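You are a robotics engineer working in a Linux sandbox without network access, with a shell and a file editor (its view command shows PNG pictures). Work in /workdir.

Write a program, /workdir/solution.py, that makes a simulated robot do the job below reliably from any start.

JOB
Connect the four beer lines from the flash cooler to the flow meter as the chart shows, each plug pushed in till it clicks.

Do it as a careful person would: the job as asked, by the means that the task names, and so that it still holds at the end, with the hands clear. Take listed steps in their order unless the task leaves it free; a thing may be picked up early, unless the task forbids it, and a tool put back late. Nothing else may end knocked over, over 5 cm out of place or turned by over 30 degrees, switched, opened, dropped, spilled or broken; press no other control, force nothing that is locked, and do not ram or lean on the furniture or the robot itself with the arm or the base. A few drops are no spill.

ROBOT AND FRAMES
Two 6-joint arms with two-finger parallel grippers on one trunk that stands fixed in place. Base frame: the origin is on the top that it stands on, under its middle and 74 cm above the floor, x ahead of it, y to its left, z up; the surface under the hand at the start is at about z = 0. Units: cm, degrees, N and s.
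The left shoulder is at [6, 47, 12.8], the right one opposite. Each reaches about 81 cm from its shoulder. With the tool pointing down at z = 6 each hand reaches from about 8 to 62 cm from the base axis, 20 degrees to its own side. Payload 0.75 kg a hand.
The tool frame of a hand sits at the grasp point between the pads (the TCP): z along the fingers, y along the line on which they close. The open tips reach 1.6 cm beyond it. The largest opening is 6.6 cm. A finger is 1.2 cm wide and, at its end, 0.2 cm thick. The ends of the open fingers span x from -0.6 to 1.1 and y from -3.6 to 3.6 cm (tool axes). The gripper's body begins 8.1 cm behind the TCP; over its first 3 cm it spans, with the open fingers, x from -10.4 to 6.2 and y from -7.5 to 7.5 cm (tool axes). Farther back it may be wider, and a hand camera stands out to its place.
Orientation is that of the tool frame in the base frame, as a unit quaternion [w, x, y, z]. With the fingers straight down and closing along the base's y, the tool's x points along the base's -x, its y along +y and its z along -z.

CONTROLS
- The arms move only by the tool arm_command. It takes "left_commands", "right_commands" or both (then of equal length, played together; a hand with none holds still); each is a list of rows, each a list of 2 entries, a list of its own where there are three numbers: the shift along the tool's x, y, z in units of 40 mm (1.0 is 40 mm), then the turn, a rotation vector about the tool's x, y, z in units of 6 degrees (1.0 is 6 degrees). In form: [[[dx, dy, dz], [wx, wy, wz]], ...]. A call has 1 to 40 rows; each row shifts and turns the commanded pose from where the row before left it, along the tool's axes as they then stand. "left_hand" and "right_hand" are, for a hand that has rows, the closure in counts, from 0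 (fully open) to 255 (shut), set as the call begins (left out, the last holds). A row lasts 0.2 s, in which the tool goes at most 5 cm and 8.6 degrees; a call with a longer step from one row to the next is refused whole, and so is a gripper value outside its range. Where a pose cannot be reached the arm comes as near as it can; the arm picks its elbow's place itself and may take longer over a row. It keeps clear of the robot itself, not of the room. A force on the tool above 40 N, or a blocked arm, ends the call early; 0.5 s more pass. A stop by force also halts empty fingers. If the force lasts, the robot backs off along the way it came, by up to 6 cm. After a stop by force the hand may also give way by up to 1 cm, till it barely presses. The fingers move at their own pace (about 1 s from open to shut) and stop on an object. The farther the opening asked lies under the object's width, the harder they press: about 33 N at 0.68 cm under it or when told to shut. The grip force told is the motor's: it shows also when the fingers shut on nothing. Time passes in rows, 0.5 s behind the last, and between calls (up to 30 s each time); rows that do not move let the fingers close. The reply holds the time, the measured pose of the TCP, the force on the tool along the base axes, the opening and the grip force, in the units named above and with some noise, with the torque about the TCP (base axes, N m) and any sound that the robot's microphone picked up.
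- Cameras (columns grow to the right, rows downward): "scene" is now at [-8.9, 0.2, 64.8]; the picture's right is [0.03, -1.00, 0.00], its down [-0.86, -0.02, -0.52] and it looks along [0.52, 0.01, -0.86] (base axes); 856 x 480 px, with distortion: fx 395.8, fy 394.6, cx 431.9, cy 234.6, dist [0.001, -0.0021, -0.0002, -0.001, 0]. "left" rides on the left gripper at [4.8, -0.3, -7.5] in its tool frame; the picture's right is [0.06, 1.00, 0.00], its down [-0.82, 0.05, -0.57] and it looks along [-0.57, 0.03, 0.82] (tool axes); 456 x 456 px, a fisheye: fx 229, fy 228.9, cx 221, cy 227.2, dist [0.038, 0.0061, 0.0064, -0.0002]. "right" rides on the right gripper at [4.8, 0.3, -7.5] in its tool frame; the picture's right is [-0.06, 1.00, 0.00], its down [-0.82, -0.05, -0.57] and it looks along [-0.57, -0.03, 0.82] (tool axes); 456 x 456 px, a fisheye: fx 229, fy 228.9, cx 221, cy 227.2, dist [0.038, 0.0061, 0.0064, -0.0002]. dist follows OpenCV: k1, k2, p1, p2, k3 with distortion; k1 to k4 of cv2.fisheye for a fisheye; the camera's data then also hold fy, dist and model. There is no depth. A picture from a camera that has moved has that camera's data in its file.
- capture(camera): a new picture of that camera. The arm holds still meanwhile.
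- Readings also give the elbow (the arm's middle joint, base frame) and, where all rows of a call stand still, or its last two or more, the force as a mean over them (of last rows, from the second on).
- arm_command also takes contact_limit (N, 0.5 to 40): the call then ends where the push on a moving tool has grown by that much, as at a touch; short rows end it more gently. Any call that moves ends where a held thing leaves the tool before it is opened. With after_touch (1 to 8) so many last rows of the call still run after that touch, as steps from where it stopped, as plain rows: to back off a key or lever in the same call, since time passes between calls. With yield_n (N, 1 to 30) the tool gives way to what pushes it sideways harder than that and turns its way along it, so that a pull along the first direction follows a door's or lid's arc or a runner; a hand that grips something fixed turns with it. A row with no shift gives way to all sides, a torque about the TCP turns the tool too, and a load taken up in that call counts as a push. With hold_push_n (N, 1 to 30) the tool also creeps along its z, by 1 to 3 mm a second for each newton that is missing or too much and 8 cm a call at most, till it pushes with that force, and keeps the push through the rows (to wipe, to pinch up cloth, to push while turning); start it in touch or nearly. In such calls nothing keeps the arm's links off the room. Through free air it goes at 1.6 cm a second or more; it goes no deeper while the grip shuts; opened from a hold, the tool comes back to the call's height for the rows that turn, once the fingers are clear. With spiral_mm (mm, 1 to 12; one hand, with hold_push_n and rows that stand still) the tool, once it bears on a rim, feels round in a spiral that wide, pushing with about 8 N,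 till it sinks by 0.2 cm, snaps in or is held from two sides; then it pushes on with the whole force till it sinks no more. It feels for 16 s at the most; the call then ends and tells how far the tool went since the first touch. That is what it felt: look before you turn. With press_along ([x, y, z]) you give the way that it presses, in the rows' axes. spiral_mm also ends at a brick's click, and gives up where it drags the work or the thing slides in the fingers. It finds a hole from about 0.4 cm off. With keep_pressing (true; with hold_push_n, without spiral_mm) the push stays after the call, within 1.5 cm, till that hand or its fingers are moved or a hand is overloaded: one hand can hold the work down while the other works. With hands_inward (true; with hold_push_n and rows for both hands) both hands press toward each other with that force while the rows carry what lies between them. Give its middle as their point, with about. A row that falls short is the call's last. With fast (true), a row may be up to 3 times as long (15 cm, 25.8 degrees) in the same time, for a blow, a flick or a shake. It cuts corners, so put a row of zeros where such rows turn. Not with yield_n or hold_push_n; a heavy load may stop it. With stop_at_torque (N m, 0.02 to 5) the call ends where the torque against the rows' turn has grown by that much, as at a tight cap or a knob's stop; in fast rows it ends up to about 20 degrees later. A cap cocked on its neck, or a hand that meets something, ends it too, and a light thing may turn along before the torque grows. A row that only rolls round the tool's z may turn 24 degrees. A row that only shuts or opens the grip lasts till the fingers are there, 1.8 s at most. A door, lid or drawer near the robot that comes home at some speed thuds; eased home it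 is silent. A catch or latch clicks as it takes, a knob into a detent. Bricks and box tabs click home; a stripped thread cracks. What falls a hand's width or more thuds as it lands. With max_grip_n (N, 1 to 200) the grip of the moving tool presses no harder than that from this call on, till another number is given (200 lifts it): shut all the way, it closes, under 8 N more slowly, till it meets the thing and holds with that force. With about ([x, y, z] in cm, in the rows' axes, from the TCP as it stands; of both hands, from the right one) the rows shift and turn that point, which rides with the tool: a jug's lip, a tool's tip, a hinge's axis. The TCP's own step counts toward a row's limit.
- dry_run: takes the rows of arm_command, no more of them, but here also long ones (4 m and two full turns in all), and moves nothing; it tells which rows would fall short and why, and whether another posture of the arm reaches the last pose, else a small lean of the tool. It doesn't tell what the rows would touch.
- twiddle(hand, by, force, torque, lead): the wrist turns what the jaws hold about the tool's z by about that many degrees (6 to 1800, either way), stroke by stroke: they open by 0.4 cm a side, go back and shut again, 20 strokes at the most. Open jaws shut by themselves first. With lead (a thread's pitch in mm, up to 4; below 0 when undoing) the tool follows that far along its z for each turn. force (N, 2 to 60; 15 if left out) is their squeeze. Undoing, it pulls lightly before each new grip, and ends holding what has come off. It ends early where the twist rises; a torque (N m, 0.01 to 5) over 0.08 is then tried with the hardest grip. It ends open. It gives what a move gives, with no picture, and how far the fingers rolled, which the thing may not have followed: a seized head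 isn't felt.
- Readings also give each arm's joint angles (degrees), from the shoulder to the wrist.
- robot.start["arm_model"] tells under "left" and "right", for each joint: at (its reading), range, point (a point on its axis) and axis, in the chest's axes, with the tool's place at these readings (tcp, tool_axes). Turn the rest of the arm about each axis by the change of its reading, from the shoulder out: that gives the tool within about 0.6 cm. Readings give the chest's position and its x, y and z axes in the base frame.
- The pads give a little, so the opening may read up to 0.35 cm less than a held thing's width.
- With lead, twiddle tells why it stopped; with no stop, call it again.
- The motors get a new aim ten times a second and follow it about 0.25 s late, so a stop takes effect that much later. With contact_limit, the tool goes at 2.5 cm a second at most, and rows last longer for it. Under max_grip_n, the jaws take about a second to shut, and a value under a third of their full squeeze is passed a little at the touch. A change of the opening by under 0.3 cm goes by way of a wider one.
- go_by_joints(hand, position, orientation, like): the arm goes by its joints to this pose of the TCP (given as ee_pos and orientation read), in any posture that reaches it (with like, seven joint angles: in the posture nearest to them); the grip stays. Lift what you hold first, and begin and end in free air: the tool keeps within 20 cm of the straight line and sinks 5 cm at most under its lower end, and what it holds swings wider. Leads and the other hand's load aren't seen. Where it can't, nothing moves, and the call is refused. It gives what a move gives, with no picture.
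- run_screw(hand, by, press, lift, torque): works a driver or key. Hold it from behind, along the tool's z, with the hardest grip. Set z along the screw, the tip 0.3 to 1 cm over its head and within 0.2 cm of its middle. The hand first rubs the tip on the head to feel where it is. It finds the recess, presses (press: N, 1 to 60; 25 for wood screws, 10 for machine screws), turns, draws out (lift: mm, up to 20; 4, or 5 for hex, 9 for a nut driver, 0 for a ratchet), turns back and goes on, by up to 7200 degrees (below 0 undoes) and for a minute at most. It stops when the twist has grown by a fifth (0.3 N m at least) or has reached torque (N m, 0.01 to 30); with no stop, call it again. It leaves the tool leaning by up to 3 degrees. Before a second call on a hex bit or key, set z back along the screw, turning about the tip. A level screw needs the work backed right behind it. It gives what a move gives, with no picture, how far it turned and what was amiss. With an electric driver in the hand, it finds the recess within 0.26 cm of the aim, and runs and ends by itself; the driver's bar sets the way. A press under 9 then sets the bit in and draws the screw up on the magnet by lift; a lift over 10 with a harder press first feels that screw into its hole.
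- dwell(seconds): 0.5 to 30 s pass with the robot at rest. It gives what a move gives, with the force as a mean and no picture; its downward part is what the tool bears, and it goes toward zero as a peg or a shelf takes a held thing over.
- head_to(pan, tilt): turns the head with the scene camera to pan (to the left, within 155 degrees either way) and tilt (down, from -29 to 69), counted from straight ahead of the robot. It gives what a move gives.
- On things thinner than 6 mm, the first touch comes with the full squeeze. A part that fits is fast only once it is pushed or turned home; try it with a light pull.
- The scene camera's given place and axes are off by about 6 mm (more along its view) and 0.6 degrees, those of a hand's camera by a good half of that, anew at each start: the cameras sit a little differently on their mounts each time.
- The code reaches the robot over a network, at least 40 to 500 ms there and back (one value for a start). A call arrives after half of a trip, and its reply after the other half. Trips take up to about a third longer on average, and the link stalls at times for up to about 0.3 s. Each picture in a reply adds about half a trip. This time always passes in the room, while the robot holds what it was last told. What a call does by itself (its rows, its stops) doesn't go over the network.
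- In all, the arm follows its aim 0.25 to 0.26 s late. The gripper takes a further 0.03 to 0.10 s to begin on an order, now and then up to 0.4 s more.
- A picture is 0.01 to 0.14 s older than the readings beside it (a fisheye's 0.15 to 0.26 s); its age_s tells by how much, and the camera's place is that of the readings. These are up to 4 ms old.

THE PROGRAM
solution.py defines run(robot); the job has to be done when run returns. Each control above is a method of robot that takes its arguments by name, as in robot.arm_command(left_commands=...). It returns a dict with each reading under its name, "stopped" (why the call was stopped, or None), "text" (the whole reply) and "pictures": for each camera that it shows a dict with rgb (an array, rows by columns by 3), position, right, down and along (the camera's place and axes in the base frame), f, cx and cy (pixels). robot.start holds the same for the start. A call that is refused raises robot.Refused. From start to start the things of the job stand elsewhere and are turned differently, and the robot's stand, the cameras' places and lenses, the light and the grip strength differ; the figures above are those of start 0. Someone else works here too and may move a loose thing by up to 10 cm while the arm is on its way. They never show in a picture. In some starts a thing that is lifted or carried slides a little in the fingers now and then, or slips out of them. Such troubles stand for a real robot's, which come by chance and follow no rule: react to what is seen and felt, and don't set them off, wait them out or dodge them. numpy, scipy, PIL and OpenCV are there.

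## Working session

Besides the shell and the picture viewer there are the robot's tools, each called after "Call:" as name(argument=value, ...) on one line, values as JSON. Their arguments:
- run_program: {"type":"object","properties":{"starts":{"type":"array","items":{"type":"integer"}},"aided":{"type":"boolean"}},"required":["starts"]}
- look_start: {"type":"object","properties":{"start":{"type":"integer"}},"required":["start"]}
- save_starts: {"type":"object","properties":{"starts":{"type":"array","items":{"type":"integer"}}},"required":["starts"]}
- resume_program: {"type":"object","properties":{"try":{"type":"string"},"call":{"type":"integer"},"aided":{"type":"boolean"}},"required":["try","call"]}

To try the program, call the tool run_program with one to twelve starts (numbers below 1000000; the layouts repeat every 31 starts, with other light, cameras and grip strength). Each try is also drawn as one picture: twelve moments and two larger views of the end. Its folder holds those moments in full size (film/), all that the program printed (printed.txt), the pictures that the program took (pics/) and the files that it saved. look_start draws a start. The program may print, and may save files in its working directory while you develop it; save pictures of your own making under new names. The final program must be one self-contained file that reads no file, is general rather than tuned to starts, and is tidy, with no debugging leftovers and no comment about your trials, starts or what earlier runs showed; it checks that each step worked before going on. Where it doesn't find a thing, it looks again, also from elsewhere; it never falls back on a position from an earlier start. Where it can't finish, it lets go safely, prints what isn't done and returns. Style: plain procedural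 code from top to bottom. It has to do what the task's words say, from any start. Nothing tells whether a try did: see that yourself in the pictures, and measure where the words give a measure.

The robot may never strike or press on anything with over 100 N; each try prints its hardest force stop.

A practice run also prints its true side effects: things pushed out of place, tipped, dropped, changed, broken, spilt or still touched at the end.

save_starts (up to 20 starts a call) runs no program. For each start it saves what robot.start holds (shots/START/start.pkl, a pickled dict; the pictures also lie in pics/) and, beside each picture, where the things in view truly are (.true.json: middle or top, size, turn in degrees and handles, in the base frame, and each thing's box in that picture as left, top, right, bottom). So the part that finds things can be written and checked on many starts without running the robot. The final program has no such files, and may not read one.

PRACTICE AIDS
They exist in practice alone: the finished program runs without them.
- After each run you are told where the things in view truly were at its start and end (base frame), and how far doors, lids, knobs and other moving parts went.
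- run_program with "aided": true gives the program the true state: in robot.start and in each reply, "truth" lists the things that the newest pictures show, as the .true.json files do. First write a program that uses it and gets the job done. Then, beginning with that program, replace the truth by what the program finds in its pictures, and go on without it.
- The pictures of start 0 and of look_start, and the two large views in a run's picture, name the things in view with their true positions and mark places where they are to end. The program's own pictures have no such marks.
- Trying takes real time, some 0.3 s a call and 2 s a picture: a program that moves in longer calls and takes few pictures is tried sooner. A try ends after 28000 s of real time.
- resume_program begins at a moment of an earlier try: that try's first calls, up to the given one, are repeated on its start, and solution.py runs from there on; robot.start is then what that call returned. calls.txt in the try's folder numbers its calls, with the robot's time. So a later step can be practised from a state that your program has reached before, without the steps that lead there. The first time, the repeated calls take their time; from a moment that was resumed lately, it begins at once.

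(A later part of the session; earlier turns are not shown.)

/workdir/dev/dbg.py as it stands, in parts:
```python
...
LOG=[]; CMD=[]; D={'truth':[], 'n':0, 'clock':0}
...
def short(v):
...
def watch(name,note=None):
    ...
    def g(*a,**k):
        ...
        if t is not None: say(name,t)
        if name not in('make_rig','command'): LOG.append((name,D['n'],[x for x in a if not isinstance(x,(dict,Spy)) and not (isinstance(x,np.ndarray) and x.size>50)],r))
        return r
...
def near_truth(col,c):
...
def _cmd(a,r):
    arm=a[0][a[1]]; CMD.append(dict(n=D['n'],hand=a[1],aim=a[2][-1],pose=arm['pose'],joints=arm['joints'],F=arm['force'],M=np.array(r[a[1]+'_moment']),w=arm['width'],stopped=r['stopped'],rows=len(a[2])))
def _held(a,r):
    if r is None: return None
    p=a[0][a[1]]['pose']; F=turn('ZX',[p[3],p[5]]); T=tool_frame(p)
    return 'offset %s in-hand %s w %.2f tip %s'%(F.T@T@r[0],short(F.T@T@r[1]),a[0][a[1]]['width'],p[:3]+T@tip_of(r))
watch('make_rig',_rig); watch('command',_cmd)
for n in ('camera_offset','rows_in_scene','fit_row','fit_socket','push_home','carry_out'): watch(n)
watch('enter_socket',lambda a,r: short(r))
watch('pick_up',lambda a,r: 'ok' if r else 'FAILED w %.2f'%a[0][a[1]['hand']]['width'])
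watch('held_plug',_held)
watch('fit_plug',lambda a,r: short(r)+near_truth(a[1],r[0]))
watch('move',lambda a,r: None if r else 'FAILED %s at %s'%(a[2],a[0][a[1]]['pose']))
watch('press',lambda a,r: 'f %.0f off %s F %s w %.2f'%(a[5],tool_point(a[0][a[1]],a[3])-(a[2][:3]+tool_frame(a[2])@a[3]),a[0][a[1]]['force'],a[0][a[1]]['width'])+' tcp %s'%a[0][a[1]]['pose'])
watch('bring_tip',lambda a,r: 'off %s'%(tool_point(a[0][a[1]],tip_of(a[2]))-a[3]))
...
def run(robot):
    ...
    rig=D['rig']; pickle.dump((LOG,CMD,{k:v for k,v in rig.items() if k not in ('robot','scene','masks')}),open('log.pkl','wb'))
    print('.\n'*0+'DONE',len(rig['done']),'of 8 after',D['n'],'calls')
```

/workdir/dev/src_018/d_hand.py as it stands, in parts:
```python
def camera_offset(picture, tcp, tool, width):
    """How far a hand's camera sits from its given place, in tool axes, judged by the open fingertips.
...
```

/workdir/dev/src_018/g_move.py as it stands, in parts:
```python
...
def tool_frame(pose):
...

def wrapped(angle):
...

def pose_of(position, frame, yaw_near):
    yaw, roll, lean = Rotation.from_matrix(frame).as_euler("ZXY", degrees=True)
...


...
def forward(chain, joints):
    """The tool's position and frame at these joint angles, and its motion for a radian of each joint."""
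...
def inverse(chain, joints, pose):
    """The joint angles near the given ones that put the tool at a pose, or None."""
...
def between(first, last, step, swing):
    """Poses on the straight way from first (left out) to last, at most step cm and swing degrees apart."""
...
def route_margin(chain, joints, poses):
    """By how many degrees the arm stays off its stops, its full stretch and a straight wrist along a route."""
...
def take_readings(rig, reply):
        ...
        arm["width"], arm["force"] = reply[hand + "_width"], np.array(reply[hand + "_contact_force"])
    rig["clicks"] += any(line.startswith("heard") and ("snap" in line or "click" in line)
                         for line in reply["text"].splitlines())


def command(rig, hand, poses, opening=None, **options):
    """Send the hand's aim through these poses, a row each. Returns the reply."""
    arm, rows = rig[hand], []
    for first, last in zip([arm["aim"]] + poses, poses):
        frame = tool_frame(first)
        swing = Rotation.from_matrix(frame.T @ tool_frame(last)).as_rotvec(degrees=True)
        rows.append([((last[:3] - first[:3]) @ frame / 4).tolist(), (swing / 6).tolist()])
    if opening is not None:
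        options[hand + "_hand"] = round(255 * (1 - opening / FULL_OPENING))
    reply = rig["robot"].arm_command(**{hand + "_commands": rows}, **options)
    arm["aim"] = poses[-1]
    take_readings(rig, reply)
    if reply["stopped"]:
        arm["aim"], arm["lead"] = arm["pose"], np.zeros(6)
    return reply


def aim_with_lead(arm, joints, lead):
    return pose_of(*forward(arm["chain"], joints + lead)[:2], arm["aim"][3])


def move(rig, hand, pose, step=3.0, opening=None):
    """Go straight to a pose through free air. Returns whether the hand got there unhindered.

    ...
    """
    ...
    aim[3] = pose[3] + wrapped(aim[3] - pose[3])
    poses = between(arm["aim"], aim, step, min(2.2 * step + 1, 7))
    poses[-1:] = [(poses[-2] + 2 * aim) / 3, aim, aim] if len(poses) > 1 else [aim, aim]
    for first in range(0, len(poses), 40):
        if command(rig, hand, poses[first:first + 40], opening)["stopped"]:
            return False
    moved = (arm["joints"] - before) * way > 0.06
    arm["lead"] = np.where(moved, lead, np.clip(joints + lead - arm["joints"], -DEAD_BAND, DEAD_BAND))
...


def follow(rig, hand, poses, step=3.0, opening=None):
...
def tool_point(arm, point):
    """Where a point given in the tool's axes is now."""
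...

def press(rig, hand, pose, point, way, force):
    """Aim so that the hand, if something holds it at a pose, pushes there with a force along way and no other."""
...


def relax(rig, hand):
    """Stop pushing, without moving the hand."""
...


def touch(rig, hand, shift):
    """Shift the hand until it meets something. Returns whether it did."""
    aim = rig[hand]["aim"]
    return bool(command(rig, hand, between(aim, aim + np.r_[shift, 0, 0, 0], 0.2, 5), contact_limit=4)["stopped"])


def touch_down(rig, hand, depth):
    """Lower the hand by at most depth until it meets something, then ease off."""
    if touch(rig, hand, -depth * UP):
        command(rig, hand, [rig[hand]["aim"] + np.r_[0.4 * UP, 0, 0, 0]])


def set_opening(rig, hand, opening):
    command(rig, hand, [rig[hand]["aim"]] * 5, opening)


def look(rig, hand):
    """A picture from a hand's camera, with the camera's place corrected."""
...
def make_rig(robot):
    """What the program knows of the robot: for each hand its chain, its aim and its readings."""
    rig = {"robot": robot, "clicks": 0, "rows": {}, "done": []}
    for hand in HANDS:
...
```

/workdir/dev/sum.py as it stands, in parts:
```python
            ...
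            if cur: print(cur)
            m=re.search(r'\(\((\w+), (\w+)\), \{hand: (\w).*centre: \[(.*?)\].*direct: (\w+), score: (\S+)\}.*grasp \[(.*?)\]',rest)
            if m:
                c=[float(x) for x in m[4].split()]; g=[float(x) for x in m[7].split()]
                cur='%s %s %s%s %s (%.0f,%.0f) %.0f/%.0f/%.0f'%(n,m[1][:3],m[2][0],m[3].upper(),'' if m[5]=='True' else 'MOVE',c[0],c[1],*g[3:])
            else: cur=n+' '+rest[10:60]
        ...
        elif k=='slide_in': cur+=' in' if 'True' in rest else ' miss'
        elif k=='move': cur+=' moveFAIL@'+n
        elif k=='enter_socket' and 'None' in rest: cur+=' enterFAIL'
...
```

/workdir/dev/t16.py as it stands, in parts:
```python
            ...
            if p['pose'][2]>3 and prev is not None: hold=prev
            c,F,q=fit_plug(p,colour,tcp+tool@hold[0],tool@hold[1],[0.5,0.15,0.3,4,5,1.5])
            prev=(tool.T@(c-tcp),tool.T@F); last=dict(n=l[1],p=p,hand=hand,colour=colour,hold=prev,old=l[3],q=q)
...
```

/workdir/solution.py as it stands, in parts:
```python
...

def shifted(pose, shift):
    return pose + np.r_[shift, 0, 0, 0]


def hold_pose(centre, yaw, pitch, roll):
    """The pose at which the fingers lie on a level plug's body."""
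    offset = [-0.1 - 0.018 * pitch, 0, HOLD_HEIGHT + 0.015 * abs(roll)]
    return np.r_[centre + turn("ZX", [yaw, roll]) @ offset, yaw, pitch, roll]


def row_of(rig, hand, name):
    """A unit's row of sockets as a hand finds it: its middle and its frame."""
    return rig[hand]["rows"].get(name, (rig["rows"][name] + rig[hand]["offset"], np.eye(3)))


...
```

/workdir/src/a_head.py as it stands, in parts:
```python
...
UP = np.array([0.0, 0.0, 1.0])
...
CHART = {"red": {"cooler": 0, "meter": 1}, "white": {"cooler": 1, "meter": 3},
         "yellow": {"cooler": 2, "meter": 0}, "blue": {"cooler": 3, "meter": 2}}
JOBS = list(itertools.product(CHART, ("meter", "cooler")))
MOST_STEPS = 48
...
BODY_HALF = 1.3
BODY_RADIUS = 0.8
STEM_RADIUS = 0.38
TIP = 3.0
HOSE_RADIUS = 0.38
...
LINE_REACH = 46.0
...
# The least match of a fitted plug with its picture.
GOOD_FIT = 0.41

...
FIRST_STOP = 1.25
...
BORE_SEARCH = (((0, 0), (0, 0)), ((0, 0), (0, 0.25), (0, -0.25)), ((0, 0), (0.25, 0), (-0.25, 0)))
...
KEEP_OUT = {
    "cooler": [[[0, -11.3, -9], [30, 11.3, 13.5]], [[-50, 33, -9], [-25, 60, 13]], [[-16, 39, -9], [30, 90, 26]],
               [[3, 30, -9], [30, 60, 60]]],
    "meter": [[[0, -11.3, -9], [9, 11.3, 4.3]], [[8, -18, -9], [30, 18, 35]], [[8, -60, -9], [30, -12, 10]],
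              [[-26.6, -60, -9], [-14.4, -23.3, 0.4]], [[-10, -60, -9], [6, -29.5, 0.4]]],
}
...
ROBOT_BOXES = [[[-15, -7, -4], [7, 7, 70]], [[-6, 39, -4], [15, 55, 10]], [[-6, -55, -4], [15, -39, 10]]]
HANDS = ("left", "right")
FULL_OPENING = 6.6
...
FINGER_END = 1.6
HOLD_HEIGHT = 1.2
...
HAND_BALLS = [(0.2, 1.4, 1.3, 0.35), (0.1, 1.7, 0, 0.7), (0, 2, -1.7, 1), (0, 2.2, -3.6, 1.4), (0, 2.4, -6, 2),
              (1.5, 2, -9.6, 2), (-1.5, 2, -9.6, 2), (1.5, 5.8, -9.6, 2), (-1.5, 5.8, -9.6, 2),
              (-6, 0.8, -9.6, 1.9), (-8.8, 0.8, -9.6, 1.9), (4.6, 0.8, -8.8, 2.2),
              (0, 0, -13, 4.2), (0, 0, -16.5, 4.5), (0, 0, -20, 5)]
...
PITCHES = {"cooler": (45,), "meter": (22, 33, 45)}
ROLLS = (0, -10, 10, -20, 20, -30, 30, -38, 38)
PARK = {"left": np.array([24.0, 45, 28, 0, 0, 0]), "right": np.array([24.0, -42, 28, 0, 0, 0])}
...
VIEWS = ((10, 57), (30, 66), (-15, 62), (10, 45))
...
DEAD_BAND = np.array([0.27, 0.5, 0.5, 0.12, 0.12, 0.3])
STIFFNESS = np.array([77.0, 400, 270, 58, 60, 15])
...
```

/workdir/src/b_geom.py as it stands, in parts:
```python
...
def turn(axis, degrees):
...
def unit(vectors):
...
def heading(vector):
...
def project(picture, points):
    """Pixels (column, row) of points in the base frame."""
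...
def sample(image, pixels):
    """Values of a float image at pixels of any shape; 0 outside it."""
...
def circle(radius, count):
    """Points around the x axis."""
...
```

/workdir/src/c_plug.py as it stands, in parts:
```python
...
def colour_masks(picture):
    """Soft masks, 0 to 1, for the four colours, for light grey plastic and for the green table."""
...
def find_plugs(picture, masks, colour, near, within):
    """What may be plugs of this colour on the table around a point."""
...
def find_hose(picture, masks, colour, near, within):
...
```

View /workdir/dev/a.png

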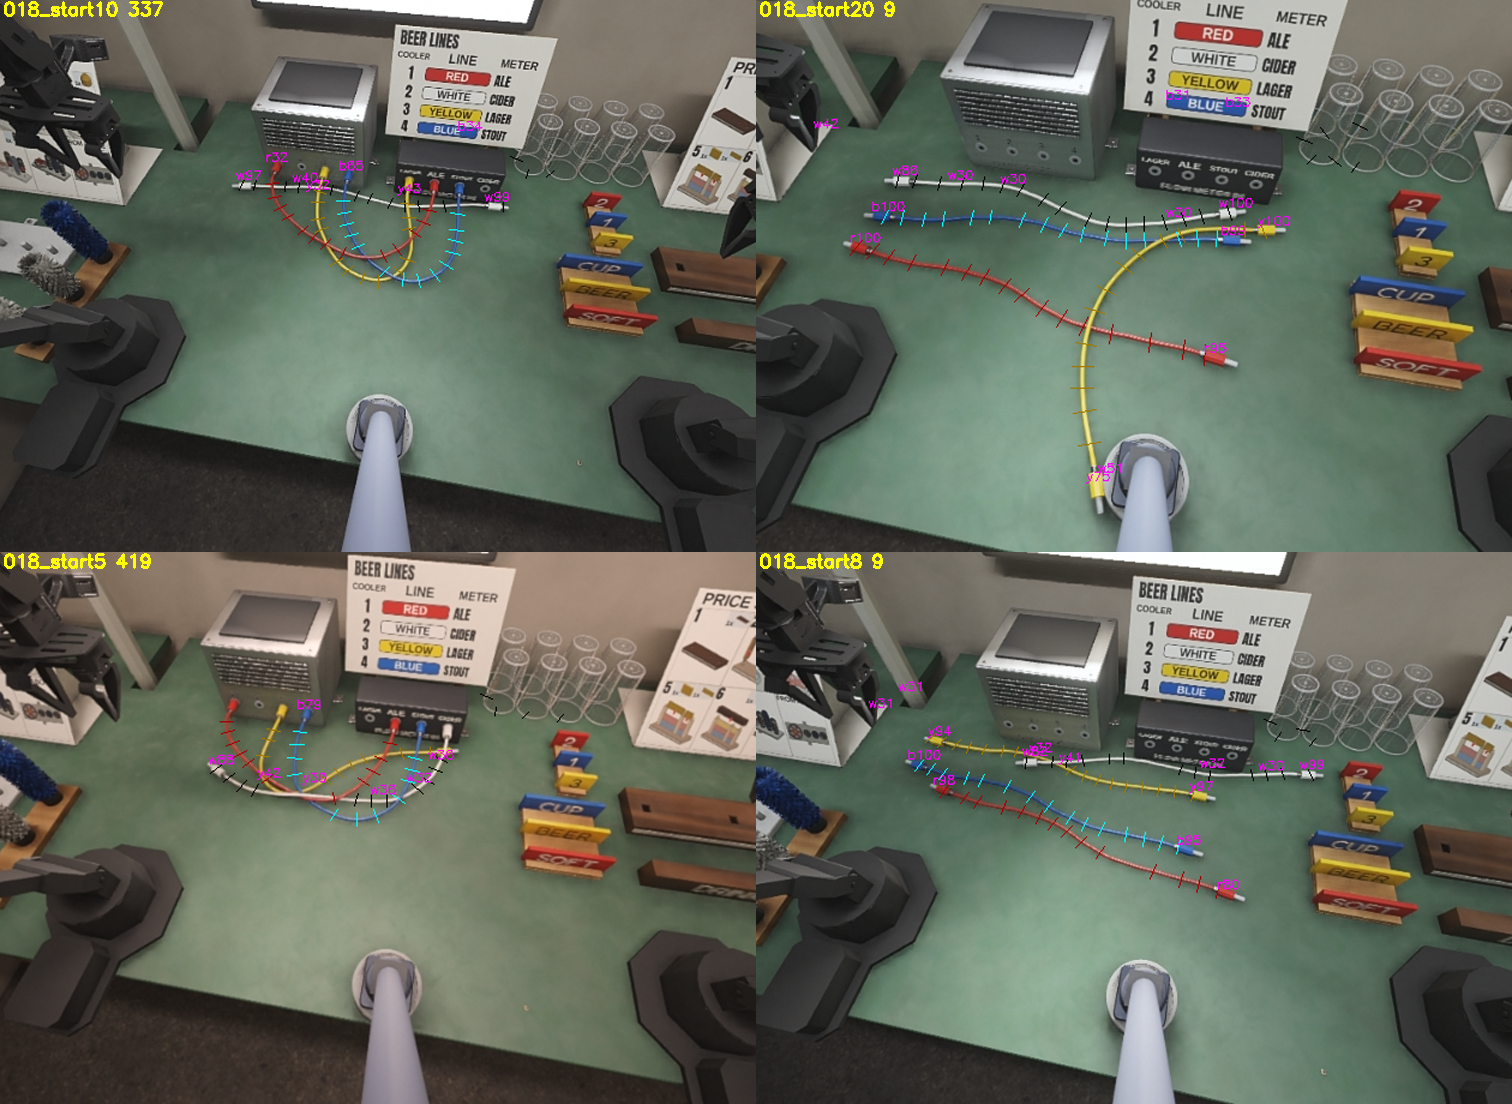

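```bash
cd /workdir; python3 - <<'E'
p='/workdir/src/g_move.py'; s=open(p).read()
a=s.index('def command('); b=s.index('def aim_with_lead')
s=s[:a]+'''def command(rig, hand, poses, opening=None, **options):
    """Send the hand's aim through these poses, a row each. Returns whether nothing stopped it."""
    arm, robot, rows = rig[hand], rig["robot"], []
    for first, last in zip([arm["aim"]] + poses, poses):
        frame = tool_frame(first)
        swing = Rotation.from_matrix(frame.T @ tool_frame(last)).as_rotvec(degrees=True)
        rows.append([((last[:3] - first[:3]) @ frame / 4).tolist(), (swing / 6).tolist()])
    if opening is not None:
        options[hand + "_hand"] = round(255 * (1 - opening / FULL_OPENING))
    for first in range(0, len(rows), 40):
        try:
            reply = robot.arm_command(**{hand + "_commands": rows[first:first + 40]}, **options)
        except robot.Refused:
            return False
        arm["aim"] = poses[first:first + 40][-1]
        take_readings(rig, reply)
        if reply["stopped"]:
            arm["aim"], arm["lead"] = arm["pose"], np.zeros(6)
            return False
    return True


'''+s[b:]
s=s.replace('''    for first in range(0, len(poses), 40):
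        if command(rig, hand, poses[first:first + 40], opening)["stopped"]:
            return False
''','''    if not command(rig, hand, poses, opening):
        return False
''').replace('min(2.2 * step + 1, 7))','min(2.2 * step + 1, 6.7))')
s=s.replace('''    rig["clicks"] += any(line.startswith("heard") and ("snap" in line or "click" in line)
                         for line in reply["text"].splitlines())''','''    rig["clicked"] |= any(line.startswith("heard") and ("snap" in line or "click" in line)
                          for line in reply["text"].splitlines())''')
a=s.index('def press('); b=s.index('def relax')
s=s[:a]+'''def press(rig, hand, pose, point, way, force, shakes=0):
    """Aim so that the hand, if something holds it at a pose, pushes there with a force along way and no other.

    Shaking the joints across their dead bands lets the hand give way to the sides.
    """
    arm = rig[hand]
    joints = inverse(arm["chain"], arm["joints"], pose)
    if joints is None:
        return
    _, frame, motion = forward(arm["chain"], joints)
    torques = motion.T @ np.r_[way, np.cross(frame @ point, way) / 20] * force / 100
    going = np.sign(np.linalg.lstsq(motion, np.r_[way, 0, 0, 0], rcond=None)[0])
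    swings = 1.3 * np.sign(np.sin(np.outer(np.arange(shakes) + 0.3, [3.1, 1.6, 2.1, 2.6, 1.3, 1.9])))
    poses = [arm["aim"]]
    for signs in [*swings, going]:
        aim = aim_with_lead(arm, joints, np.degrees(torques / STIFFNESS) + signs * DEAD_BAND)
        poses += between(poses[-1], aim, 0.6, 2.5) + [aim]
    command(rig, hand, poses[1:] + poses[-1:] * (0 if force < 15 else 4))


'''+s[b:]
a=s.index('def touch('); b=s.index('def set_opening')
s=s[:a]+'''def touch(rig, hand, shift):
    """Shift the hand until it meets something. Returns whether it did."""
    aim = rig[hand]["aim"]
    return not command(rig, hand, between(aim, shifted(aim, shift), 0.2, 5), contact_limit=4)


def touch_down(rig, hand, depth, ease=0.4):
    """Lower the hand by at most depth until it meets something, then ease off."""
    if touch(rig, hand, -depth * slant(rig[hand]["aim"])):
        command(rig, hand, [raised(rig[hand]["aim"], ease)])


'''+s[b:]
s=s.replace('''def pose_of(position''','''def shifted(pose, shift):
    return pose + np.r_[shift, 0, 0, 0]


def slant(pose):
    """The upward direction that runs midway between the fingers of a rolled hand."""
    return turn("ZX", [pose[3], pose[5]]) @ UP


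def raised(pose, height):
    return shifted(pose, height * slant(pose))


def pose_of(position''')
s=s.replace('''    """What the program knows of the robot: for each hand its chain, its aim and its readings."""
    rig = {"robot": robot, "clicks": 0, "rows": {}, "done": []}''','''    """All that the program knows: of each hand its chain, aim and readings, and of the job how far it has come."""
    rig = {"robot": robot, "view": None, "clicked": False, "plugged": {}, "misses": [],
           "tries": dict.fromkeys(JOBS, 0), "setbacks": dict.fromkeys(JOBS, 0)}''')
open(p,'w').write(s)
E
cat > src/h_plan.py <<'E'


# ---------------------------------------------------------------- planning
# Each hand has its own idea of where things are; its offset leads there from the head camera's.
# A plan names its kind ("plug in", "move" or "pull"), the hand, what it is to take and its poses on the way.

def hold_pose(centre, yaw, pitch, roll):
    """The pose at which the fingers lie on a level plug's body, or on a hose."""
    offset = [-0.1 - 0.018 * pitch, 0, HOLD_HEIGHT + 0.015 * abs(roll)]
    return np.r_[centre + turn("ZX", [yaw, roll]) @ offset, yaw, pitch, roll]


def row_of(rig, hand, name):
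    """A unit's row of sockets as a hand finds it: its middle and its frame."""
    return rig[hand]["rows"].get(name, (rig["rows"][name] + rig[hand]["offset"], np.eye(3)))


def socket_of(rig, hand, job):
    colour, name = job
    return row_places(*row_of(rig, hand, name))[CHART[colour][name]]


def socket_in_scene(rig, job):
    colour, name = job
    return row_places(rig["rows"][name], np.eye(3))[CHART[colour][name]]


def other_end(job):
    return job[0], "cooler" if job[1] == "meter" else "meter"


def outward(rig, job):
    """The side, 1 for left and -1 for right, on which a job's unit stands beside the other."""
    return np.sign(rig["rows"][job[1]][1] - rig["rows"][other_end(job)[1]][1])


def obstacles(rig, hand):
    """Boxes (low corner, high corner) around the robot, the units, what stands near them and the plugs that are in."""
    boxes = [row_of(rig, hand, name)[0] + box for name in KEEP_OUT for box in np.array(KEEP_OUT[name])]
    boxes += [socket_of(rig, hand, job) + [[-4, -0.8, -0.8], [0, 0.8, 0.8]] for job in rig["plugged"]]
    return np.array(boxes + ROBOT_BOXES)


def clearance(rig, hand, poses):
    """The least room that the hand has along a route, after an allowance for the error of its readings."""
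    boxes, balls = obstacles(rig, hand), np.concatenate([HAND_BALLS, np.multiply(HAND_BALLS, [1, -1, 1, 1])])
    passed = [pose for first, last in zip(poses, poses[1:]) for pose in between(first, last, 3, 12)]
    points = np.array([pose[:3] + balls[:, :3] @ tool_frame(pose).T for pose in passed])[:, :, None]
    outside = np.maximum(boxes[:, 0] - points, points - boxes[:, 1])
    distances = np.linalg.norm(np.maximum(outside, 0), axis=3) + np.minimum(outside.max(3), 0)
    return float((distances.min((0, 2)) - balls[:, 3] - 0.3 - 0.06 * np.abs(balls[:, 2])).min())


def route_score(rig, hand, poses, tight=0):
    """Above 0 if the hand can go through these poses from its parking place. The last tight ones may near a unit."""
    room = clearance(rig, hand, poses[:len(poses) - tight])
    if room < 0:
        return room
    margin = route_margin(rig[hand]["chain"], rig[hand]["parked"], [PARK[hand]] + poses)
    return min(margin, 6 * room, 14)


def way_down(rig, grasp):
    """Poses from high up to a grasp on the table, the last but one of them for a first look."""
    above = raised(grasp, 7)
    return [np.r_[min(above[0], rig["rows"]["meter"][0] - 12), above[1], 20, grasp[3], min(grasp[4], 30), grasp[5]],
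            above, grasp]


def way_across(rig, grasp, goal):
    """Poses that lift a plug, draw it back from the units and turn it above a goal."""
    back = rig["rows"]["meter"][0] - 17
    return [raised(grasp, 7),
            np.r_[min(grasp[0], back), 0.85 * grasp[1] + 0.15 * goal[1], 13, grasp[3], min(grasp[4], 30), grasp[5]],
            np.r_[min(goal[0], back), goal[1], 13, goal[3], min(goal[4], 30), goal[5]]]


def way_in(rig, hand, job, pitch, roll):
    """Poses that bring a held plug in front of a job's socket, and into it."""
    way = row_of(rig, hand, job[1])[1][:, 0]
    home = hold_pose(socket_of(rig, hand, job) - (BODY_HALF + 0.4) * way, heading(way), pitch, roll)
    return [shifted(home, [-14, 0, 9]), shifted(home, [-8, 0, 3]), home]


def plan_plugging(rig, job, place, yaw):
    """The best plan that takes a plug from the table straight to its socket, or None."""
    plans = []
    for hand, pitch in itertools.product(HANDS, PITCHES[job[1]]):
        if job[1] not in rig[hand]["rows"]:
            continue
        centre = place + rig[hand]["offset"] * [1, 1, 0]
        grasps = [way_down(rig, hold_pose(centre, yaw, pitch, roll)) for roll in ROLLS if abs(roll) <= 20]
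        entries = [way_in(rig, hand, job, pitch, roll) for roll in (0, -12, 12, -24, 24)]
        down = max(grasps, key=lambda poses: route_score(rig, hand, poses) - 0.02 * abs(poses[-1][5]) ** 1.7)
        entry = max(entries, key=lambda poses: route_score(rig, hand, poses, 1) - 0.15 * abs(poses[-1][5]))
        across = way_across(rig, down[-1], entry[1]) + [entry[1]]
        score = route_score(rig, hand, down + across + [entry[2]], 1)
        if score > 0:
            plans.append({"kind": "plug in", "hand": hand, "centre": centre, "yaw": yaw, "down": down, "across": across,
                          "score": score - 0.2 * abs(down[-1][5]) - 0.05 * abs(entry[-1][5]) - 0.04 * pitch})
    return max(plans, key=lambda plan: plan["score"], default=None)


def plan_transfer(rig, kind, place, yaw, rest_place, rest_yaw):
    """The best plan that takes a plug or a hose from one place on the table to another, or None."""
    plans = []
    for hand, flip, pitch, roll in itertools.product(HANDS, (0, -180, 180), (5, 25, 45), ROLLS if kind == "move" else [0]):
        offset = rig[hand]["offset"] * [1, 1, 0]
        down = way_down(rig, hold_pose(place + offset, yaw + flip, pitch, roll))
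        if abs(yaw + flip) > 200 or route_score(rig, hand, down) <= 0:
            continue
        rest = hold_pose(rest_place + offset, yaw + flip + wrapped(rest_yaw - yaw), pitch, 0)
        across = way_across(rig, down[-1], rest) + [raised(rest, 3)]
        score = route_score(rig, hand, down + across + [rest])
        if score > 0:
            plans.append({"kind": kind, "hand": hand, "centre": place + offset, "yaw": yaw, "down": down, "across": across,
                          "score": score - 0.008 * roll ** 2 - 0.02 * abs(flip) - 0.05 * abs(pitch - 20)})
    return max(plans, key=lambda plan: plan["score"], default=None)


def resting_places(rig, job, near):
    """Places and yaws on the bare table from which a plug can be taken straight to its socket, the best first."""
    socket, side = socket_in_scene(rig, job), outward(rig, job)
    places = np.array([[socket[0] - back, socket[1] + side * aside, BODY_RADIUS]
                       for aside, back in itertools.product(range(-6, 22, 3), range(13, 29, 3))])
    if other_end(job) in rig["plugged"]:
        places = places[np.linalg.norm(places - socket_in_scene(rig, other_end(job)), axis=1) < LINE_REACH]
    around = np.array(list(itertools.product(np.arange(-2.5, 2.6, 0.5), np.arange(-5, 5.1, 0.5), [0])))
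    bare = sample(rig["masks"]["table"], project(rig["scene"], places[:, None] + around)).mean(1)
    for index in np.argsort(np.linalg.norm(places - near, axis=1) - 100 * bare)[:16]:
        plans = [plan_plugging(rig, job, places[index], side * yaw) for yaw in (65, 95)]
        if all(plan and plan["score"] > 5 for plan in plans):
            yield places[index], side * 70


def plan_moving(rig, job, place, yaw):
    """A plan that lays a plug where it can be taken to its socket from, or None."""
    plans = (plan_transfer(rig, "move", place, yaw, *rest) for rest in itertools.islice(resting_places(rig, job, place), 4))
    return next(filter(None, plans), None)


def plan_pulling(rig, job, place, _):
    """A plan that draws a plug into the open by its hose, or None. A plug without a place is at the hose's outer end."""
    socket, side, middle = socket_in_scene(rig, job), outward(rig, job), np.mean(list(rig["rows"].values()), 0)
    spots = [(spot, yaw) for _, spot, yaw in find_hose(rig["scene"], rig["masks"], job[0], middle - [25, 0, 0], 42)
             if spot[0] < socket[0] - 2]
    if not spots:
        return None
    if place is None:
        place = max((spot for spot, _ in spots), key=lambda spot: side * spot[1]) + [0, 6 * side, 0]
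    pull = (socket + [-22, 4 * side, 0] - place) * [1, 1, 0]
    if np.linalg.norm(pull) < 10:
        pull = np.array([-10.0, 0, 0])
    for spot, yaw in sorted(spots, key=lambda found: np.linalg.norm(found[0] - place)):
        length = np.linalg.norm(spot - place)
        goal = np.clip(spot + pull * (1 + length / 40), [18, middle[1] - 28, 0], middle + [-14, 30, 0])
        if other_end(job) in rig["plugged"]:
            anchor = np.r_[socket_in_scene(rig, other_end(job))[:2], goal[2]]
            goal = anchor + (goal - anchor) * min(1, (LINE_REACH - length) / np.linalg.norm(goal - anchor))
        if 5 < length < 30 and np.linalg.norm(goal - spot) > 5:
            plan = plan_transfer(rig, "pull", spot, yaw, goal, yaw)
            if plan:
                return plan
    return None
E
cat > src/i_job.py <<'E'


# ---------------------------------------------------------------- looking around

def park(rig, hand):
    """Raise the hand and take it to its place at the side, out of the head camera's view."""
    arm, robot, pose = rig[hand], rig["robot"], rig[hand]["pose"]
    if pose[2] < 18:
        move(rig, hand, shifted(pose, [-3, 0, 5]))
        move(rig, hand, np.r_[min(pose[0] - 3, 33), pose[1], 20, pose[3], min(pose[4], 30), pose[5]])
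    if move(rig, hand, PARK[hand], 4.0, FULL_OPENING):
        return
    x, y, z, w = Rotation.from_matrix(tool_frame(PARK[hand])).as_quat().tolist()
    try:
        reply = robot.go_by_joints(hand=hand, position=PARK[hand][:3].tolist(), orientation=[w, x, y, z],
                                   like=np.insert(arm["parked"], 2, 0).tolist())
    except robot.Refused:
        return
    arm["aim"] = PARK[hand]
    take_readings(rig, reply)
    if reply["stopped"]:
        arm["aim"] = arm["pose"]
    move(rig, hand, PARK[hand], 4.0, FULL_OPENING)


def look_over_table(rig, view):
    """Keep a new picture from the head camera, taken with the head turned to this view."""
    if view != rig["view"]:
        rig["robot"].head_to(pan=view[0], tilt=view[1])
        rig["robot"].dwell(seconds=0.5)
    rig["view"], rig["scene"] = view, rig["robot"].capture(camera="scene")["pictures"]["scene"]
    rig["masks"] = colour_masks(rig["scene"])


def calibrate(rig, hand):
    """Find where the hand's camera sits, from its view of the open fingers over the table."""
    arm = rig[hand]
    picture = rig["robot"].capture(camera=hand)["pictures"][hand]
    return camera_offset(picture, arm["pose"][:3], tool_frame(arm["pose"]), arm["width"])


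def survey(rig, hand, name):
    """Find a unit's row of sockets with a hand's camera, from as many places as it takes."""
    middle, inward = rig["rows"][name], -1 if hand == "left" else 1
    for back, aside in ((12, 0), (12, -5), (14, -9), (15, 0), (10, -3)):
        pose = np.array([middle[0] - back, middle[1] + inward * aside, 14, 0, 45, 0])
        if route_score(rig, hand, [shifted(pose, [-4, 0, 6]), pose]) < 3:
            continue
        if follow(rig, hand, [shifted(pose, [-4, 0, 6]), pose]):
            row = fit_row(look(rig, hand), middle)
            if row and np.linalg.norm(row[0] - middle) < 7:
                rig[hand]["rows"][name] = row
                rig[hand]["offset"] = np.mean([row[0] - rig["rows"][key] for key, row in rig[hand]["rows"].items()], 0)
                return


def colour_at_socket(rig, job):
    """How much of its line's colour the head camera sees right in front of a job's socket."""
    around = np.array(list(itertools.product(np.arange(-3, 0, 0.3), np.arange(-2, 2.1, 0.3), [0])))
    return sample(rig["masks"][job[0]], project(rig["scene"], socket_in_scene(rig, job) + around)).mean()


def loose_plugs(rig, colour):
    """A line's loose plugs in the head camera's picture, as {job: (score, centre, yaw)}.

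    A plug that has come out of its socket is struck off the plugged ones.
    """
    middle, found = np.mean(list(rig["rows"].values()), 0), []
    plugged = [job for job in rig["plugged"] if job[0] == colour]
    taken = [project(rig["scene"], socket_in_scene(rig, job) - [1.5, 0, 0]) for job in plugged]
    for score, centre, yaw in find_plugs(rig["scene"], rig["masks"], colour, middle - [25, 0, 0], 52):
        behind = any(centre[0] > row[0] + 1.5 and abs(centre[1] - row[1]) < 13 for row in rig["rows"].values())
        in_socket = any(np.linalg.norm(project(rig["scene"], centre) - pixel) < 12 for pixel in taken)
        score *= 0.6 ** sum(other == colour and np.linalg.norm(place - centre) < 3 for other, place in rig["misses"])
        if score > 0.3 and not behind and not in_socket and centre[0] < middle[0] + 10:
            found.append((score, centre, yaw))
    found.sort(key=lambda plug: -plug[0])
    for job in plugged:
        if sum(plug[0] > SURE for plug in found) > 2 - len(plugged) and colour_at_socket(rig, job) < 0.03:
            del rig["plugged"][job]
    jobs = [job for job in JOBS if job[0] == colour and job not in rig["plugged"]]
    choices = [dict(zip(order, found)) for order in itertools.permutations(jobs)]
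    return min(choices, key=lambda plugs: sum(score ** 4 * (centre[1] - rig["rows"][job[1]][1]) ** 2
                                              for job, (score, centre, _) in plugs.items()))


# ---------------------------------------------------------------- taking a plug and putting it down

def plug_on_table(picture, colour, centre, yaw, searching):
    """The centre and yaw of the plug that a hand's picture shows at a place or, searching, near it; or None."""
    guesses = [(centre, yaw)]
    if searching:
        found = find_plugs(picture, colour_masks(picture), colour, centre, 6)
        guesses = [(spot, way) for _, spot, way in found if abs(wrapped(way - yaw)) < 40][:4]
    for spot, way in guesses:
        spot, frame, quality = fit_plug(picture, colour, spot, turn("z", way), [0.8, 0.6, 0.6, 8, 5, 10])
        if quality > GOOD_FIT:
            return spot, yaw + wrapped(heading(frame[:, 0]) - yaw)
    return None


def hose_on_table(picture, colour, centre, yaw, searching):
    """The nearest point of the hose that a hand's picture shows near a place, and its yaw; or None."""
    found = find_hose(picture, colour_masks(picture), colour, centre, 5 if searching else 2)
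    if not found:
        return None
    _, spot, way = min(found, key=lambda place: np.linalg.norm(place[1] - centre) - 3 * place[0])
    axis = turn("z", way)[:, 0]
    return spot + axis * np.clip((centre - spot) @ axis, -1, 1), yaw + wrapped(2 * (way - yaw)) / 2


def held_plug(rig, hand, picture, colour, hold):
    """The held plug's centre and frame in the tool's axes, or None. It may have slid or dipped since its last hold."""
    tcp, tool = rig[hand]["pose"][:3], tool_frame(rig[hand]["pose"])
    centre, frame = tcp + tool @ hold[0], tool @ hold[1]
    for slips in ([(0, 0), (0.5, 0), (-0.5, 0), (0, 7), (0, -7)], itertools.product((-1, 0, 1), (-18, 0, 18))):
        fits = [fit_plug(picture, colour, centre + slid * frame[:, 0], frame @ turn("y", dipped), [0.5, 0.15, 0.3, 4, 5, 1.5])
                for slid, dipped in slips]
        best = max(fits, key=lambda fit: fit[2])
        if best[2] > GOOD_FIT:
            return tool.T @ (best[0] - tcp), tool.T @ best[1]
    return None


def holding(rig, hand, radius=BODY_RADIUS):
    """Whether the fingers are shut on something as thick as a plug's body, or on something of this radius."""
    return -0.42 < rig[hand]["width"] - 2 * radius < 0.2


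def aim_grasp(rig, plan, colour):
    """Bring the open fingers above what a plan is to take, by sight. Returns its centre and the grasp, or None."""
    hand, grasp, seen = plan["hand"], plan["down"][-1], (plan["centre"], plan["yaw"])
    arm, turned, sight = rig[hand], grasp[3] - plan["yaw"], hose_on_table if plan["kind"] == "pull" else plug_on_table
    if not follow(rig, hand, plan["down"][:-1], opening=2.6):
        return None
    seen = sight(look(rig, hand), colour, *seen, True)
    if seen is None:
        rig["misses"].append((colour, plan["centre"] - arm["offset"] * [1, 1, 0]))
        return None
    for looks in range(3):
        grasps = [hold_pose(seen[0], seen[1] + turned, grasp[4], grasp[5] + more) for more in (0, -5, 5, -10, 10, -15, 15)]
        grasp = next((pose for pose in grasps if abs(pose[5]) < 39
                      and clearance(rig, hand, [raised(pose, 3.2), pose]) > -0.4), None)
        if grasp is None:
            return None
        if looks and np.linalg.norm(np.cross(arm["pose"][:3] - grasp[:3], slant(grasp))) < 0.6:
            break
        if not move(rig, hand, raised(grasp, 3.2), 1.5):
            return None
        if looks < 2:
            seen = sight(look(rig, hand), colour, *seen, False) or seen
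    return seen[0], grasp


def pick_up(rig, plan, colour):
    """Shut the fingers on what a plan is to take. Returns its centre and frame in the tool's axes, or None."""
    hand, radius = plan["hand"], HOSE_RADIUS if plan["kind"] == "pull" else BODY_RADIUS
    aimed = aim_grasp(rig, plan, colour)
    if aimed is None:
        return None
    centre, grasp = aimed
    follow(rig, hand, [raised(grasp, height) for height in (2.1, 1.3)], 1.0)
    touch_down(rig, hand, 2.8)
    set_opening(rig, hand, 2 * radius + 0.25)
    touch_down(rig, hand, 1.6, radius / 2)
    set_opening(rig, hand, 0)
    if not holding(rig, hand, radius):
        return None
    tool = tool_frame(grasp)
    hold = tool.T @ (centre - grasp[:3]), tool.T @ turn("ZX", [grasp[3], grasp[5]])
    if plan["kind"] != "plug in":
        return hold
    seen = held_plug(rig, hand, look(rig, hand), colour, hold)
    return seen if seen and np.all(np.abs((seen[0] - hold[0]) @ hold[1]) < [1.0, 0.5, 0.7]) else None


def let_go(rig, hand):
    """Open the fingers a little and draw them up and away from whatever lay between them."""
    set_opening(rig, hand, 3.0)
    pose = rig[hand]["pose"]
    move(rig, hand, shifted(pose, 2 * UP - 2 * tool_frame(pose)[:, 2]), 1.0)


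def lay_down(rig, hand):
    """Lower what the hand holds to the table, clear of the units, and let go of it."""
    pose, back = rig[hand]["pose"], rig["rows"]["meter"][0] - 14
    if pose[0] > back + 3 and pose[2] > 4:
        move(rig, hand, shifted(pose, [back - 4 - pose[0], 0, 1]), 1.5)
    pose = rig[hand]["pose"]
    move(rig, hand, np.r_[pose[:2], min(pose[2], 5), pose[3:]], 1.5)
    touch_down(rig, hand, 4.5)
    let_go(rig, hand)


# ---------------------------------------------------------------- plugging in

def finger_gap(rig, hand, picture, hold):
    """A mask of the pixels that show what lies beyond the shut fingers and their plug."""
    arm = rig[hand]
    tcp, tool, side = arm["pose"][:3], tool_frame(arm["pose"]), arm["width"] / 2 + 0.12
    depths = np.linspace(-6, 4, 12)
    gap = np.array([[-1.05, side, z] for z in depths] + [[-1.05, -side, z] for z in depths[::-1]])
    parts = ((-BODY_HALF, BODY_RADIUS + 0.08), (BODY_HALF, BODY_RADIUS + 0.08), (TIP, STEM_RADIUS + 0.05))
    plug = hold[0] + np.concatenate([circle(radius, 16) + [along, 0, 0] for along, radius in parts]) @ hold[1].T
    free = np.zeros(picture["rgb"].shape[:2], np.uint8)
    cv2.fillPoly(free, [np.rint(project(picture, tcp + gap @ tool.T)).astype(np.int32)], 1)
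    for points in (plug[:32], plug[16:]):
        cv2.fillPoly(free, [cv2.convexHull(np.rint(project(picture, tcp + points @ tool.T)).astype(np.int32))], 0)
    return free.astype(np.float32)


def tip_of(hold):
    return hold[0] + TIP * hold[1][:, 0]


def bring_tip(rig, hand, hold, place, tool):
    """Move the held plug's tip to a place near the sockets. Returns whether it got there, still held."""
    return move(rig, hand, np.r_[place - tool @ tip_of(hold), pose_of(place, tool, 0)[3:]], 1.0) and holding(rig, hand)


def levelled(job, hold, tool):
    """The tool's frame, pitched so that the held plug is near level; None if that would take too much."""
    pose, rise = pose_of(np.zeros(3), tool, 0), np.degrees(np.arcsin((tool @ hold[1])[2, 0]))
    wanted = pose[4] - rise + np.clip(rise, -6, 10)
    pose[4] = np.clip(wanted, min(PITCHES[job[1]]) - 4, 55)
    return tool_frame(pose) if abs(pose[4] - wanted) < 6 else None


def sight_socket(rig, hand, job, hold, near, touching):
    """The plug's hold and the middle of the job's socket near a place, each as the hand's camera sees it or None.

    While the plug's tip is touching the unit, that gives the socket's distance.
    """
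    picture, frame = look(rig, hand), row_of(rig, hand, job[1])[1]
    hold = held_plug(rig, hand, picture, job[0], hold)
    if hold is None:
        return None, None
    if touching:
        near = near + frame[:, 0] * ((tool_point(rig[hand], tip_of(hold)) - near) @ frame[:, 0])
    within, depth = (1.6, 0.02) if touching else (2.5, 1.0)
    return hold, fit_socket(picture, finger_gap(rig, hand, picture, hold), near, frame, within, depth)


def touch_face(rig, hand, hold, place, way, tool):
    """Set the held plug's tip lightly against a unit at a place. Returns whether the hand got there."""
    arm = rig[hand]
    if not all(bring_tip(rig, hand, hold, place - back * way, tool) for back in (2.2, 1.2)):
        return False
    for _ in range(3):
        touch(rig, hand, 3.0 * way)
        touched = arm["pose"]
        press(rig, hand, touched, tip_of(hold), way, 4)
        if (arm["pose"][:3] - touched[:3]) @ way < 0.3:
            break
    return True


def back_off(rig, hand, way):
    relax(rig, hand)
    move(rig, hand, shifted(rig[hand]["pose"], -1.2 * way), 1.0)


def slide_in(rig, hand, hold, goal, way, tool):
    """Feed the held plug's tip to a place on a unit's face and push lightly. Returns whether its stem went in."""
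    arm, tip, stray = rig[hand], tip_of(hold), np.zeros(3)
    for back in (1.9, 1.3, 0.8, 0.35):
        if not bring_tip(rig, hand, hold, goal - back * way + stray, tool):
            return False
        stray = 0.35 * (back < 1) * np.cross(way, np.cross(tool_point(arm, tip) - goal, way))
    line, depth = pose_of(goal + stray - tool @ tip, tool, 0), -0.1
    for force in (0, 3, 6, 9, 12):
        stuck = force > 3 and depth < 0.3
        press(rig, hand, shifted(line, min(depth + 0.4, FIRST_STOP) * way), tip, way, force - stuck, shakes=8 * stuck)
        depth = (tool_point(arm, tip) - goal) @ way
        if depth > FIRST_STOP - 0.25 or force > 3 and depth < 0.45:
            break
    return depth > 0.7


def enter_socket(rig, hand, job, hold):
    """Find a job's socket past the held plug and slide the plug's stem into it. Returns the last hold, or None."""
    frame, socket, tool = row_of(rig, hand, job[1])[1], socket_of(rig, hand, job), tool_frame(rig[hand]["pose"])
    way, up = frame[:, 0], frame[:, 2]
    for aside in (0, 1.3, -1.3):
        if not bring_tip(rig, hand, hold, socket + frame @ [-4.5, aside, -1.3], tool):
            return None
        hold, seen = sight_socket(rig, hand, job, hold, socket, False)
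        if hold is None or seen is not None:
            break
    if seen is None:
        return None
    for places in BORE_SEARCH:
        socket, tool = socket if seen is None else seen, levelled(job, hold, tool)
        if tool is None or not touch_face(rig, hand, hold, socket - 0.9 * up, way, tool):
            return None
        hold, seen = sight_socket(rig, hand, job, hold, socket, True)
        back_off(rig, hand, way)
        if hold is None:
            return None
        for aside, above in places if seen is not None else ():
            if slide_in(rig, hand, hold, seen + frame @ [0, aside, above], way, tool):
                return hold
            back_off(rig, hand, way)
    return None


def push_till_click(rig, hand, point, way, forces):
    """Push ever harder until there is a click. Returns whether there was one."""
    home = shifted(rig[hand]["pose"], 0.45 * way)
    for force in forces:
        if rig["clicked"] or np.linalg.norm(rig[hand]["force"]) > 33:
            break
        press(rig, hand, home, point, way, force)
    relax(rig, hand)
    return rig["clicked"]


def push_home(rig, hand, job, hold):
    """Push a plug whose stem is in its socket till it clicks; if need be, from behind its body. Returns whether it did."""
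    arm, way, corner = rig[hand], row_of(rig, hand, job[1])[1][:, 0], np.array([-0.6, 0, FINGER_END])
    behind = tool_point(arm, tip_of(hold)) - 5.2 * way
    if push_till_click(rig, hand, hold[0], way, (16, 21, 25)):
        return True
    for _ in range(2):
        set_opening(rig, hand, 2.3)
        for _ in range(2):
            move(rig, hand, shifted(arm["pose"], behind - tool_point(arm, corner)), 0.8)
        set_opening(rig, hand, 1.05)
        for _ in range(3):
            touch(rig, hand, 1.5 * way)
            if push_till_click(rig, hand, corner, way, (12, 20, 25, 29, 32)):
                return True
    return False


# ---------------------------------------------------------------- the job

def carry_out(rig, job, plan):
    """Take a plug or its hose, and plug it in or lay it elsewhere as the plan says. Returns whether that went well."""
    hand, radius = plan["hand"], HOSE_RADIUS if plan["kind"] == "pull" else BODY_RADIUS
    hold = pick_up(rig, plan, job[0])
    if hold is None:
        let_go(rig, hand)
        return False
    poses = [raised(rig[hand]["pose"], 7)] + plan["across"][1:]
    carried = all(move(rig, hand, pose, 2.0) and holding(rig, hand, radius) for pose in poses)
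    if carried and plan["kind"] == "plug in":
        rig["clicked"] = False
        hold = enter_socket(rig, hand, job, hold)
        if hold is not None:
            rig["plugged"][job] = push_home(rig, hand, job, hold)
            let_go(rig, hand)
            return True
    if rig[hand]["width"] > 0.3:
        lay_down(rig, hand)
    return carried and plan["kind"] != "plug in"


def covered_plugs(rig, job, plugs):
    """How many loose plugs of other lines would come to lie under the hose from a job's socket."""
    socket, angles = socket_in_scene(rig, job), np.linspace(0, np.pi / 2, 10)[:, None]
    middle = (socket + socket_in_scene(rig, other_end(job))) / 2
    arch = middle + np.cos(angles) * (socket - middle) + np.sin(angles) * [-18, 0, 0]
    return sum(np.linalg.norm((arch - centre)[:, :2], axis=1).min() < 5
               for other, (_, centre, _) in plugs.items() if other[0] != job[0])


def next_step(rig, plugs, unseen_too):
    """The job to work on next and its plan, or None.

    Plugs go first that cover no others and that lie near the units. A plug that fails is moved, then pulled.
    """
    def urgency(job):
        score, centre, _ = plugs[job]
        return rig["tries"][job] // 4, score < SURE, covered_plugs(rig, job, plugs), -centre[0]

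    planners = [plan_plugging, plan_moving, plan_pulling]
    for job in sorted(plugs, key=urgency):
        first = (0, 0, 1, 2)[rig["setbacks"][job] % 4]
        for planner in planners[first:] + planners[:first]:
            plan = planner(rig, job, *plugs[job][1:])
            if plan:
                return job, plan
    for job in sorted(JOBS, key=rig["tries"].get):
        plan = unseen_too and job not in rig["plugged"] and plan_pulling(rig, job, None, None)
        if plan:
            return job, plan
    return None


def prepare(rig):
    """Park the hands, set their cameras and find the sockets. Returns whether both units were found."""
    for hand in HANDS:
        first = calibrate(rig, hand)
        move(rig, hand, PARK[hand], 4.0, FULL_OPENING)
        rig[hand]["parked"] = rig[hand]["joints"]
        rig[hand]["camera"] = max(first, calibrate(rig, hand), key=lambda fit: fit[1])[0]
    for view in VIEWS:
        look_over_table(rig, view)
        rig["rows"] = rows_in_scene(rig["scene"])
        if rig["rows"]:
            break
    else:
        return False
    for hand, names in (("left", ("cooler", "meter")), ("right", ("meter",))):
        for name in names:
            survey(rig, hand, name)
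        park(rig, hand)
    return True


def connect_lines(rig):
    """Work step by step, with a new look before each, till all plugs are in or nothing more can be done."""
    idle = 0
    for _ in range(MOST_STEPS):
        look_over_table(rig, VIEWS[idle % len(VIEWS)])
        plugs = {job: plug for colour in CHART for job, plug in loose_plugs(rig, colour).items()}
        if len(rig["plugged"]) == len(JOBS) or idle == 2 * len(VIEWS):
            return
        step = next_step(rig, plugs, idle >= len(VIEWS))
        idle = 0 if step else idle + 1
        if step:
            job, plan = step
            rig["tries"][job] += 1
            rig["setbacks"][job] = 0 if carry_out(rig, job, plan) else rig["setbacks"][job] + 1
            park(rig, plan["hand"])


def run(robot):
    rig = make_rig(robot)
    if prepare(rig):
        connect_lines(rig)
    for colour, name in JOBS:
        if (colour, name) not in rig["plugged"]:
            print(f"Not done: the {colour} line is not plugged into the {name}.")
        elif not rig["plugged"][colour, name]:
            print(f"Not done: the {colour} line's plug is in the {name} but has not clicked.")
E
sed -i 's/^GOOD_FIT = 0.41/GOOD_FIT = 0.41\n# From this likeness on, what the head camera shows is surely a plug.\nSURE = 0.55/' src/a_head.py
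python3 - <<'E'
p='/workdir/dev/dbg.py'; s=open(p).read()
s=s.replace("""M=np.array(r[a[1]+'_moment']),w=arm['width'],stopped=r['stopped'],""","""w=arm['width'],stopped=not r,""")
s=s.replace("watch('press',lambda a,r: 'f %.0f","watch('press',lambda a,r: 'f %.0f")
s=s.replace("watch('enter_socket',lambda a,r: short(r))","watch('enter_socket',lambda a,r: 'ok' if r else 'None')\nwatch('aim_grasp'); watch('hose_on_table'); watch('plug_on_table'); watch('levelled',lambda a,r: 'None' if r is None else '%.1f -> %.1f'%(pose_of(UP,a[2],0)[4],pose_of(UP,r,0)[4]))\nwatch('loose_plugs',lambda a,r: ' '.join('%s %s %.2f %s %d'%(*j,*v) for j,v in r.items()) or None)")
s=s.replace("watch('fit_plug',lambda a,r: short(r)+near_truth(a[1],r[0]))","watch('fit_plug',lambda a,r: short(r) if a[4][1]>.3 else None)")
s=s.replace("def _held(a,r):\n    if r is None: return None","def _held(a,r):\n    if r is None: return 'None'")
s=s.replace("    return 'offset %s in-hand %s w %.2f tip %s'%(","    q=max(l[3][2] for l in LOG[-5:] if l[0]=='fit_plug')\n    return 'q %.2f offset %s in-hand %s w %.2f tip %s'%(q,")
s=s.replace("print('.\\n'*0+'DONE',len(rig['done']),'of 8 after',D['n'],'calls')","print('DONE',sum(rig['plugged'].values()),'of 8 after',D['n'],'calls')")
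s=s.replace("if name not in('make_rig','command'):","if name not in('make_rig','command','loose_plugs'):")
open(p,'w').write(s)
p='/workdir/dev/sum.py'; s=open(p).read()
s=s.replace(r"""\{hand: (\w).*centre: \[(.*?)\].*direct: (\w+), score: (\S+)\}.*grasp \[(.*?)\]'""",r"""\{kind: (?=(\w+))[\w ]+, hand: (\w).*centre: \[(.*?)\].*score: (\S+)\}.*grasp \[(.*?)\]'""")
s=s.replace("c=[float(x) for x in m[4].split()]","c=[float(x) for x in m[5].split()]").replace("m[3].upper(),'' if m[5]=='True' else 'MOVE'","m[4].upper(),'' if m[3]=='plug' else m[3].upper()")
s=s.replace("        elif k=='move':","        elif k=='press' and w[4]=='5': cur+=' shake'\n        elif k=='held_plug' and 'None' in rest: cur+=' nofit@'+n\n        elif k=='aim_grasp' and 'None' in rest: cur+=' noaim'\n        elif k=='move':")
open(p,'w').write(s)
E
sed -i "s/\[0.5,0.15,0.3,4,5,1.5\])/[0.5,0.15,0.3,4,5,1.5]) if 0 else best(p,colour,hold)/" dev/t16.py
python3 - <<'E'
p='/workdir/dev/t16.py'; s=open(p).read()
s=s.replace("out=[]\n","""out=[]
def best(p,colour,hold):
    tcp,tool=p['pose'][:3],tool_frame(p['pose']); c,F=tcp+tool@hold[0],tool@hold[1]
    return max([fit_plug(p,colour,c+a*F[:,0],F@turn('y',d),[0.5,0.15,0.3,4,5,1.5]) for a,d in [(0, 0), (0.5, 0), (-0.5, 0), (0, 7), (0, -7)]],key=lambda f:f[2])
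""",1); open(p,'w').write(s)
E
dev/build.sh dev/dbg.py; time python3 dev/t16.py | grep -v "start12"
```

```text
018_start4 271 red left False pitch 21 q 0.52 new [-0.01 -0.24  0.22] old [ 0.   -0.25  0.07] [ 0.  -6.1  1. ]
018_start5 234 red right False pitch 21 q 0.50 new [0.16 0.07 0.05] old [ 0.16  0.09 -0.05] [ 0.3 -4.2  0.3]
018_start8 416 white left False pitch 44 q 0.53 new [-0.01 -0.2  -0.6 ] old [-0.01 -0.21 -0.26] [-0.  -0.   0.1]
018_start8 424 white left False pitch 44 q 0.53 new [-0.04 -0.04 -0.57] old [-0.04 -0.06 -0.22] [-0.  -0.   0.1]
018_start8 439 white left False pitch 45 q 0.51 new [ 0.16 -0.07 -0.22] old [ 0.16 -0.09 -0.11] [-0.5 -0.5 -0.3]
22 27 mean [ 1.15 -0.03  0.06  1.15 -0.04 -0.07] std [0.07 0.06 0.03 0.07 0.06 0.04]
45 28 mean [ 1.13 -0.04  0.03  1.13 -0.03 -0.05] std [0.07 0.07 0.05 0.07 0.08 0.05]
real	3m56.756s
user	3m53.029s
sys	0m3.595s
```

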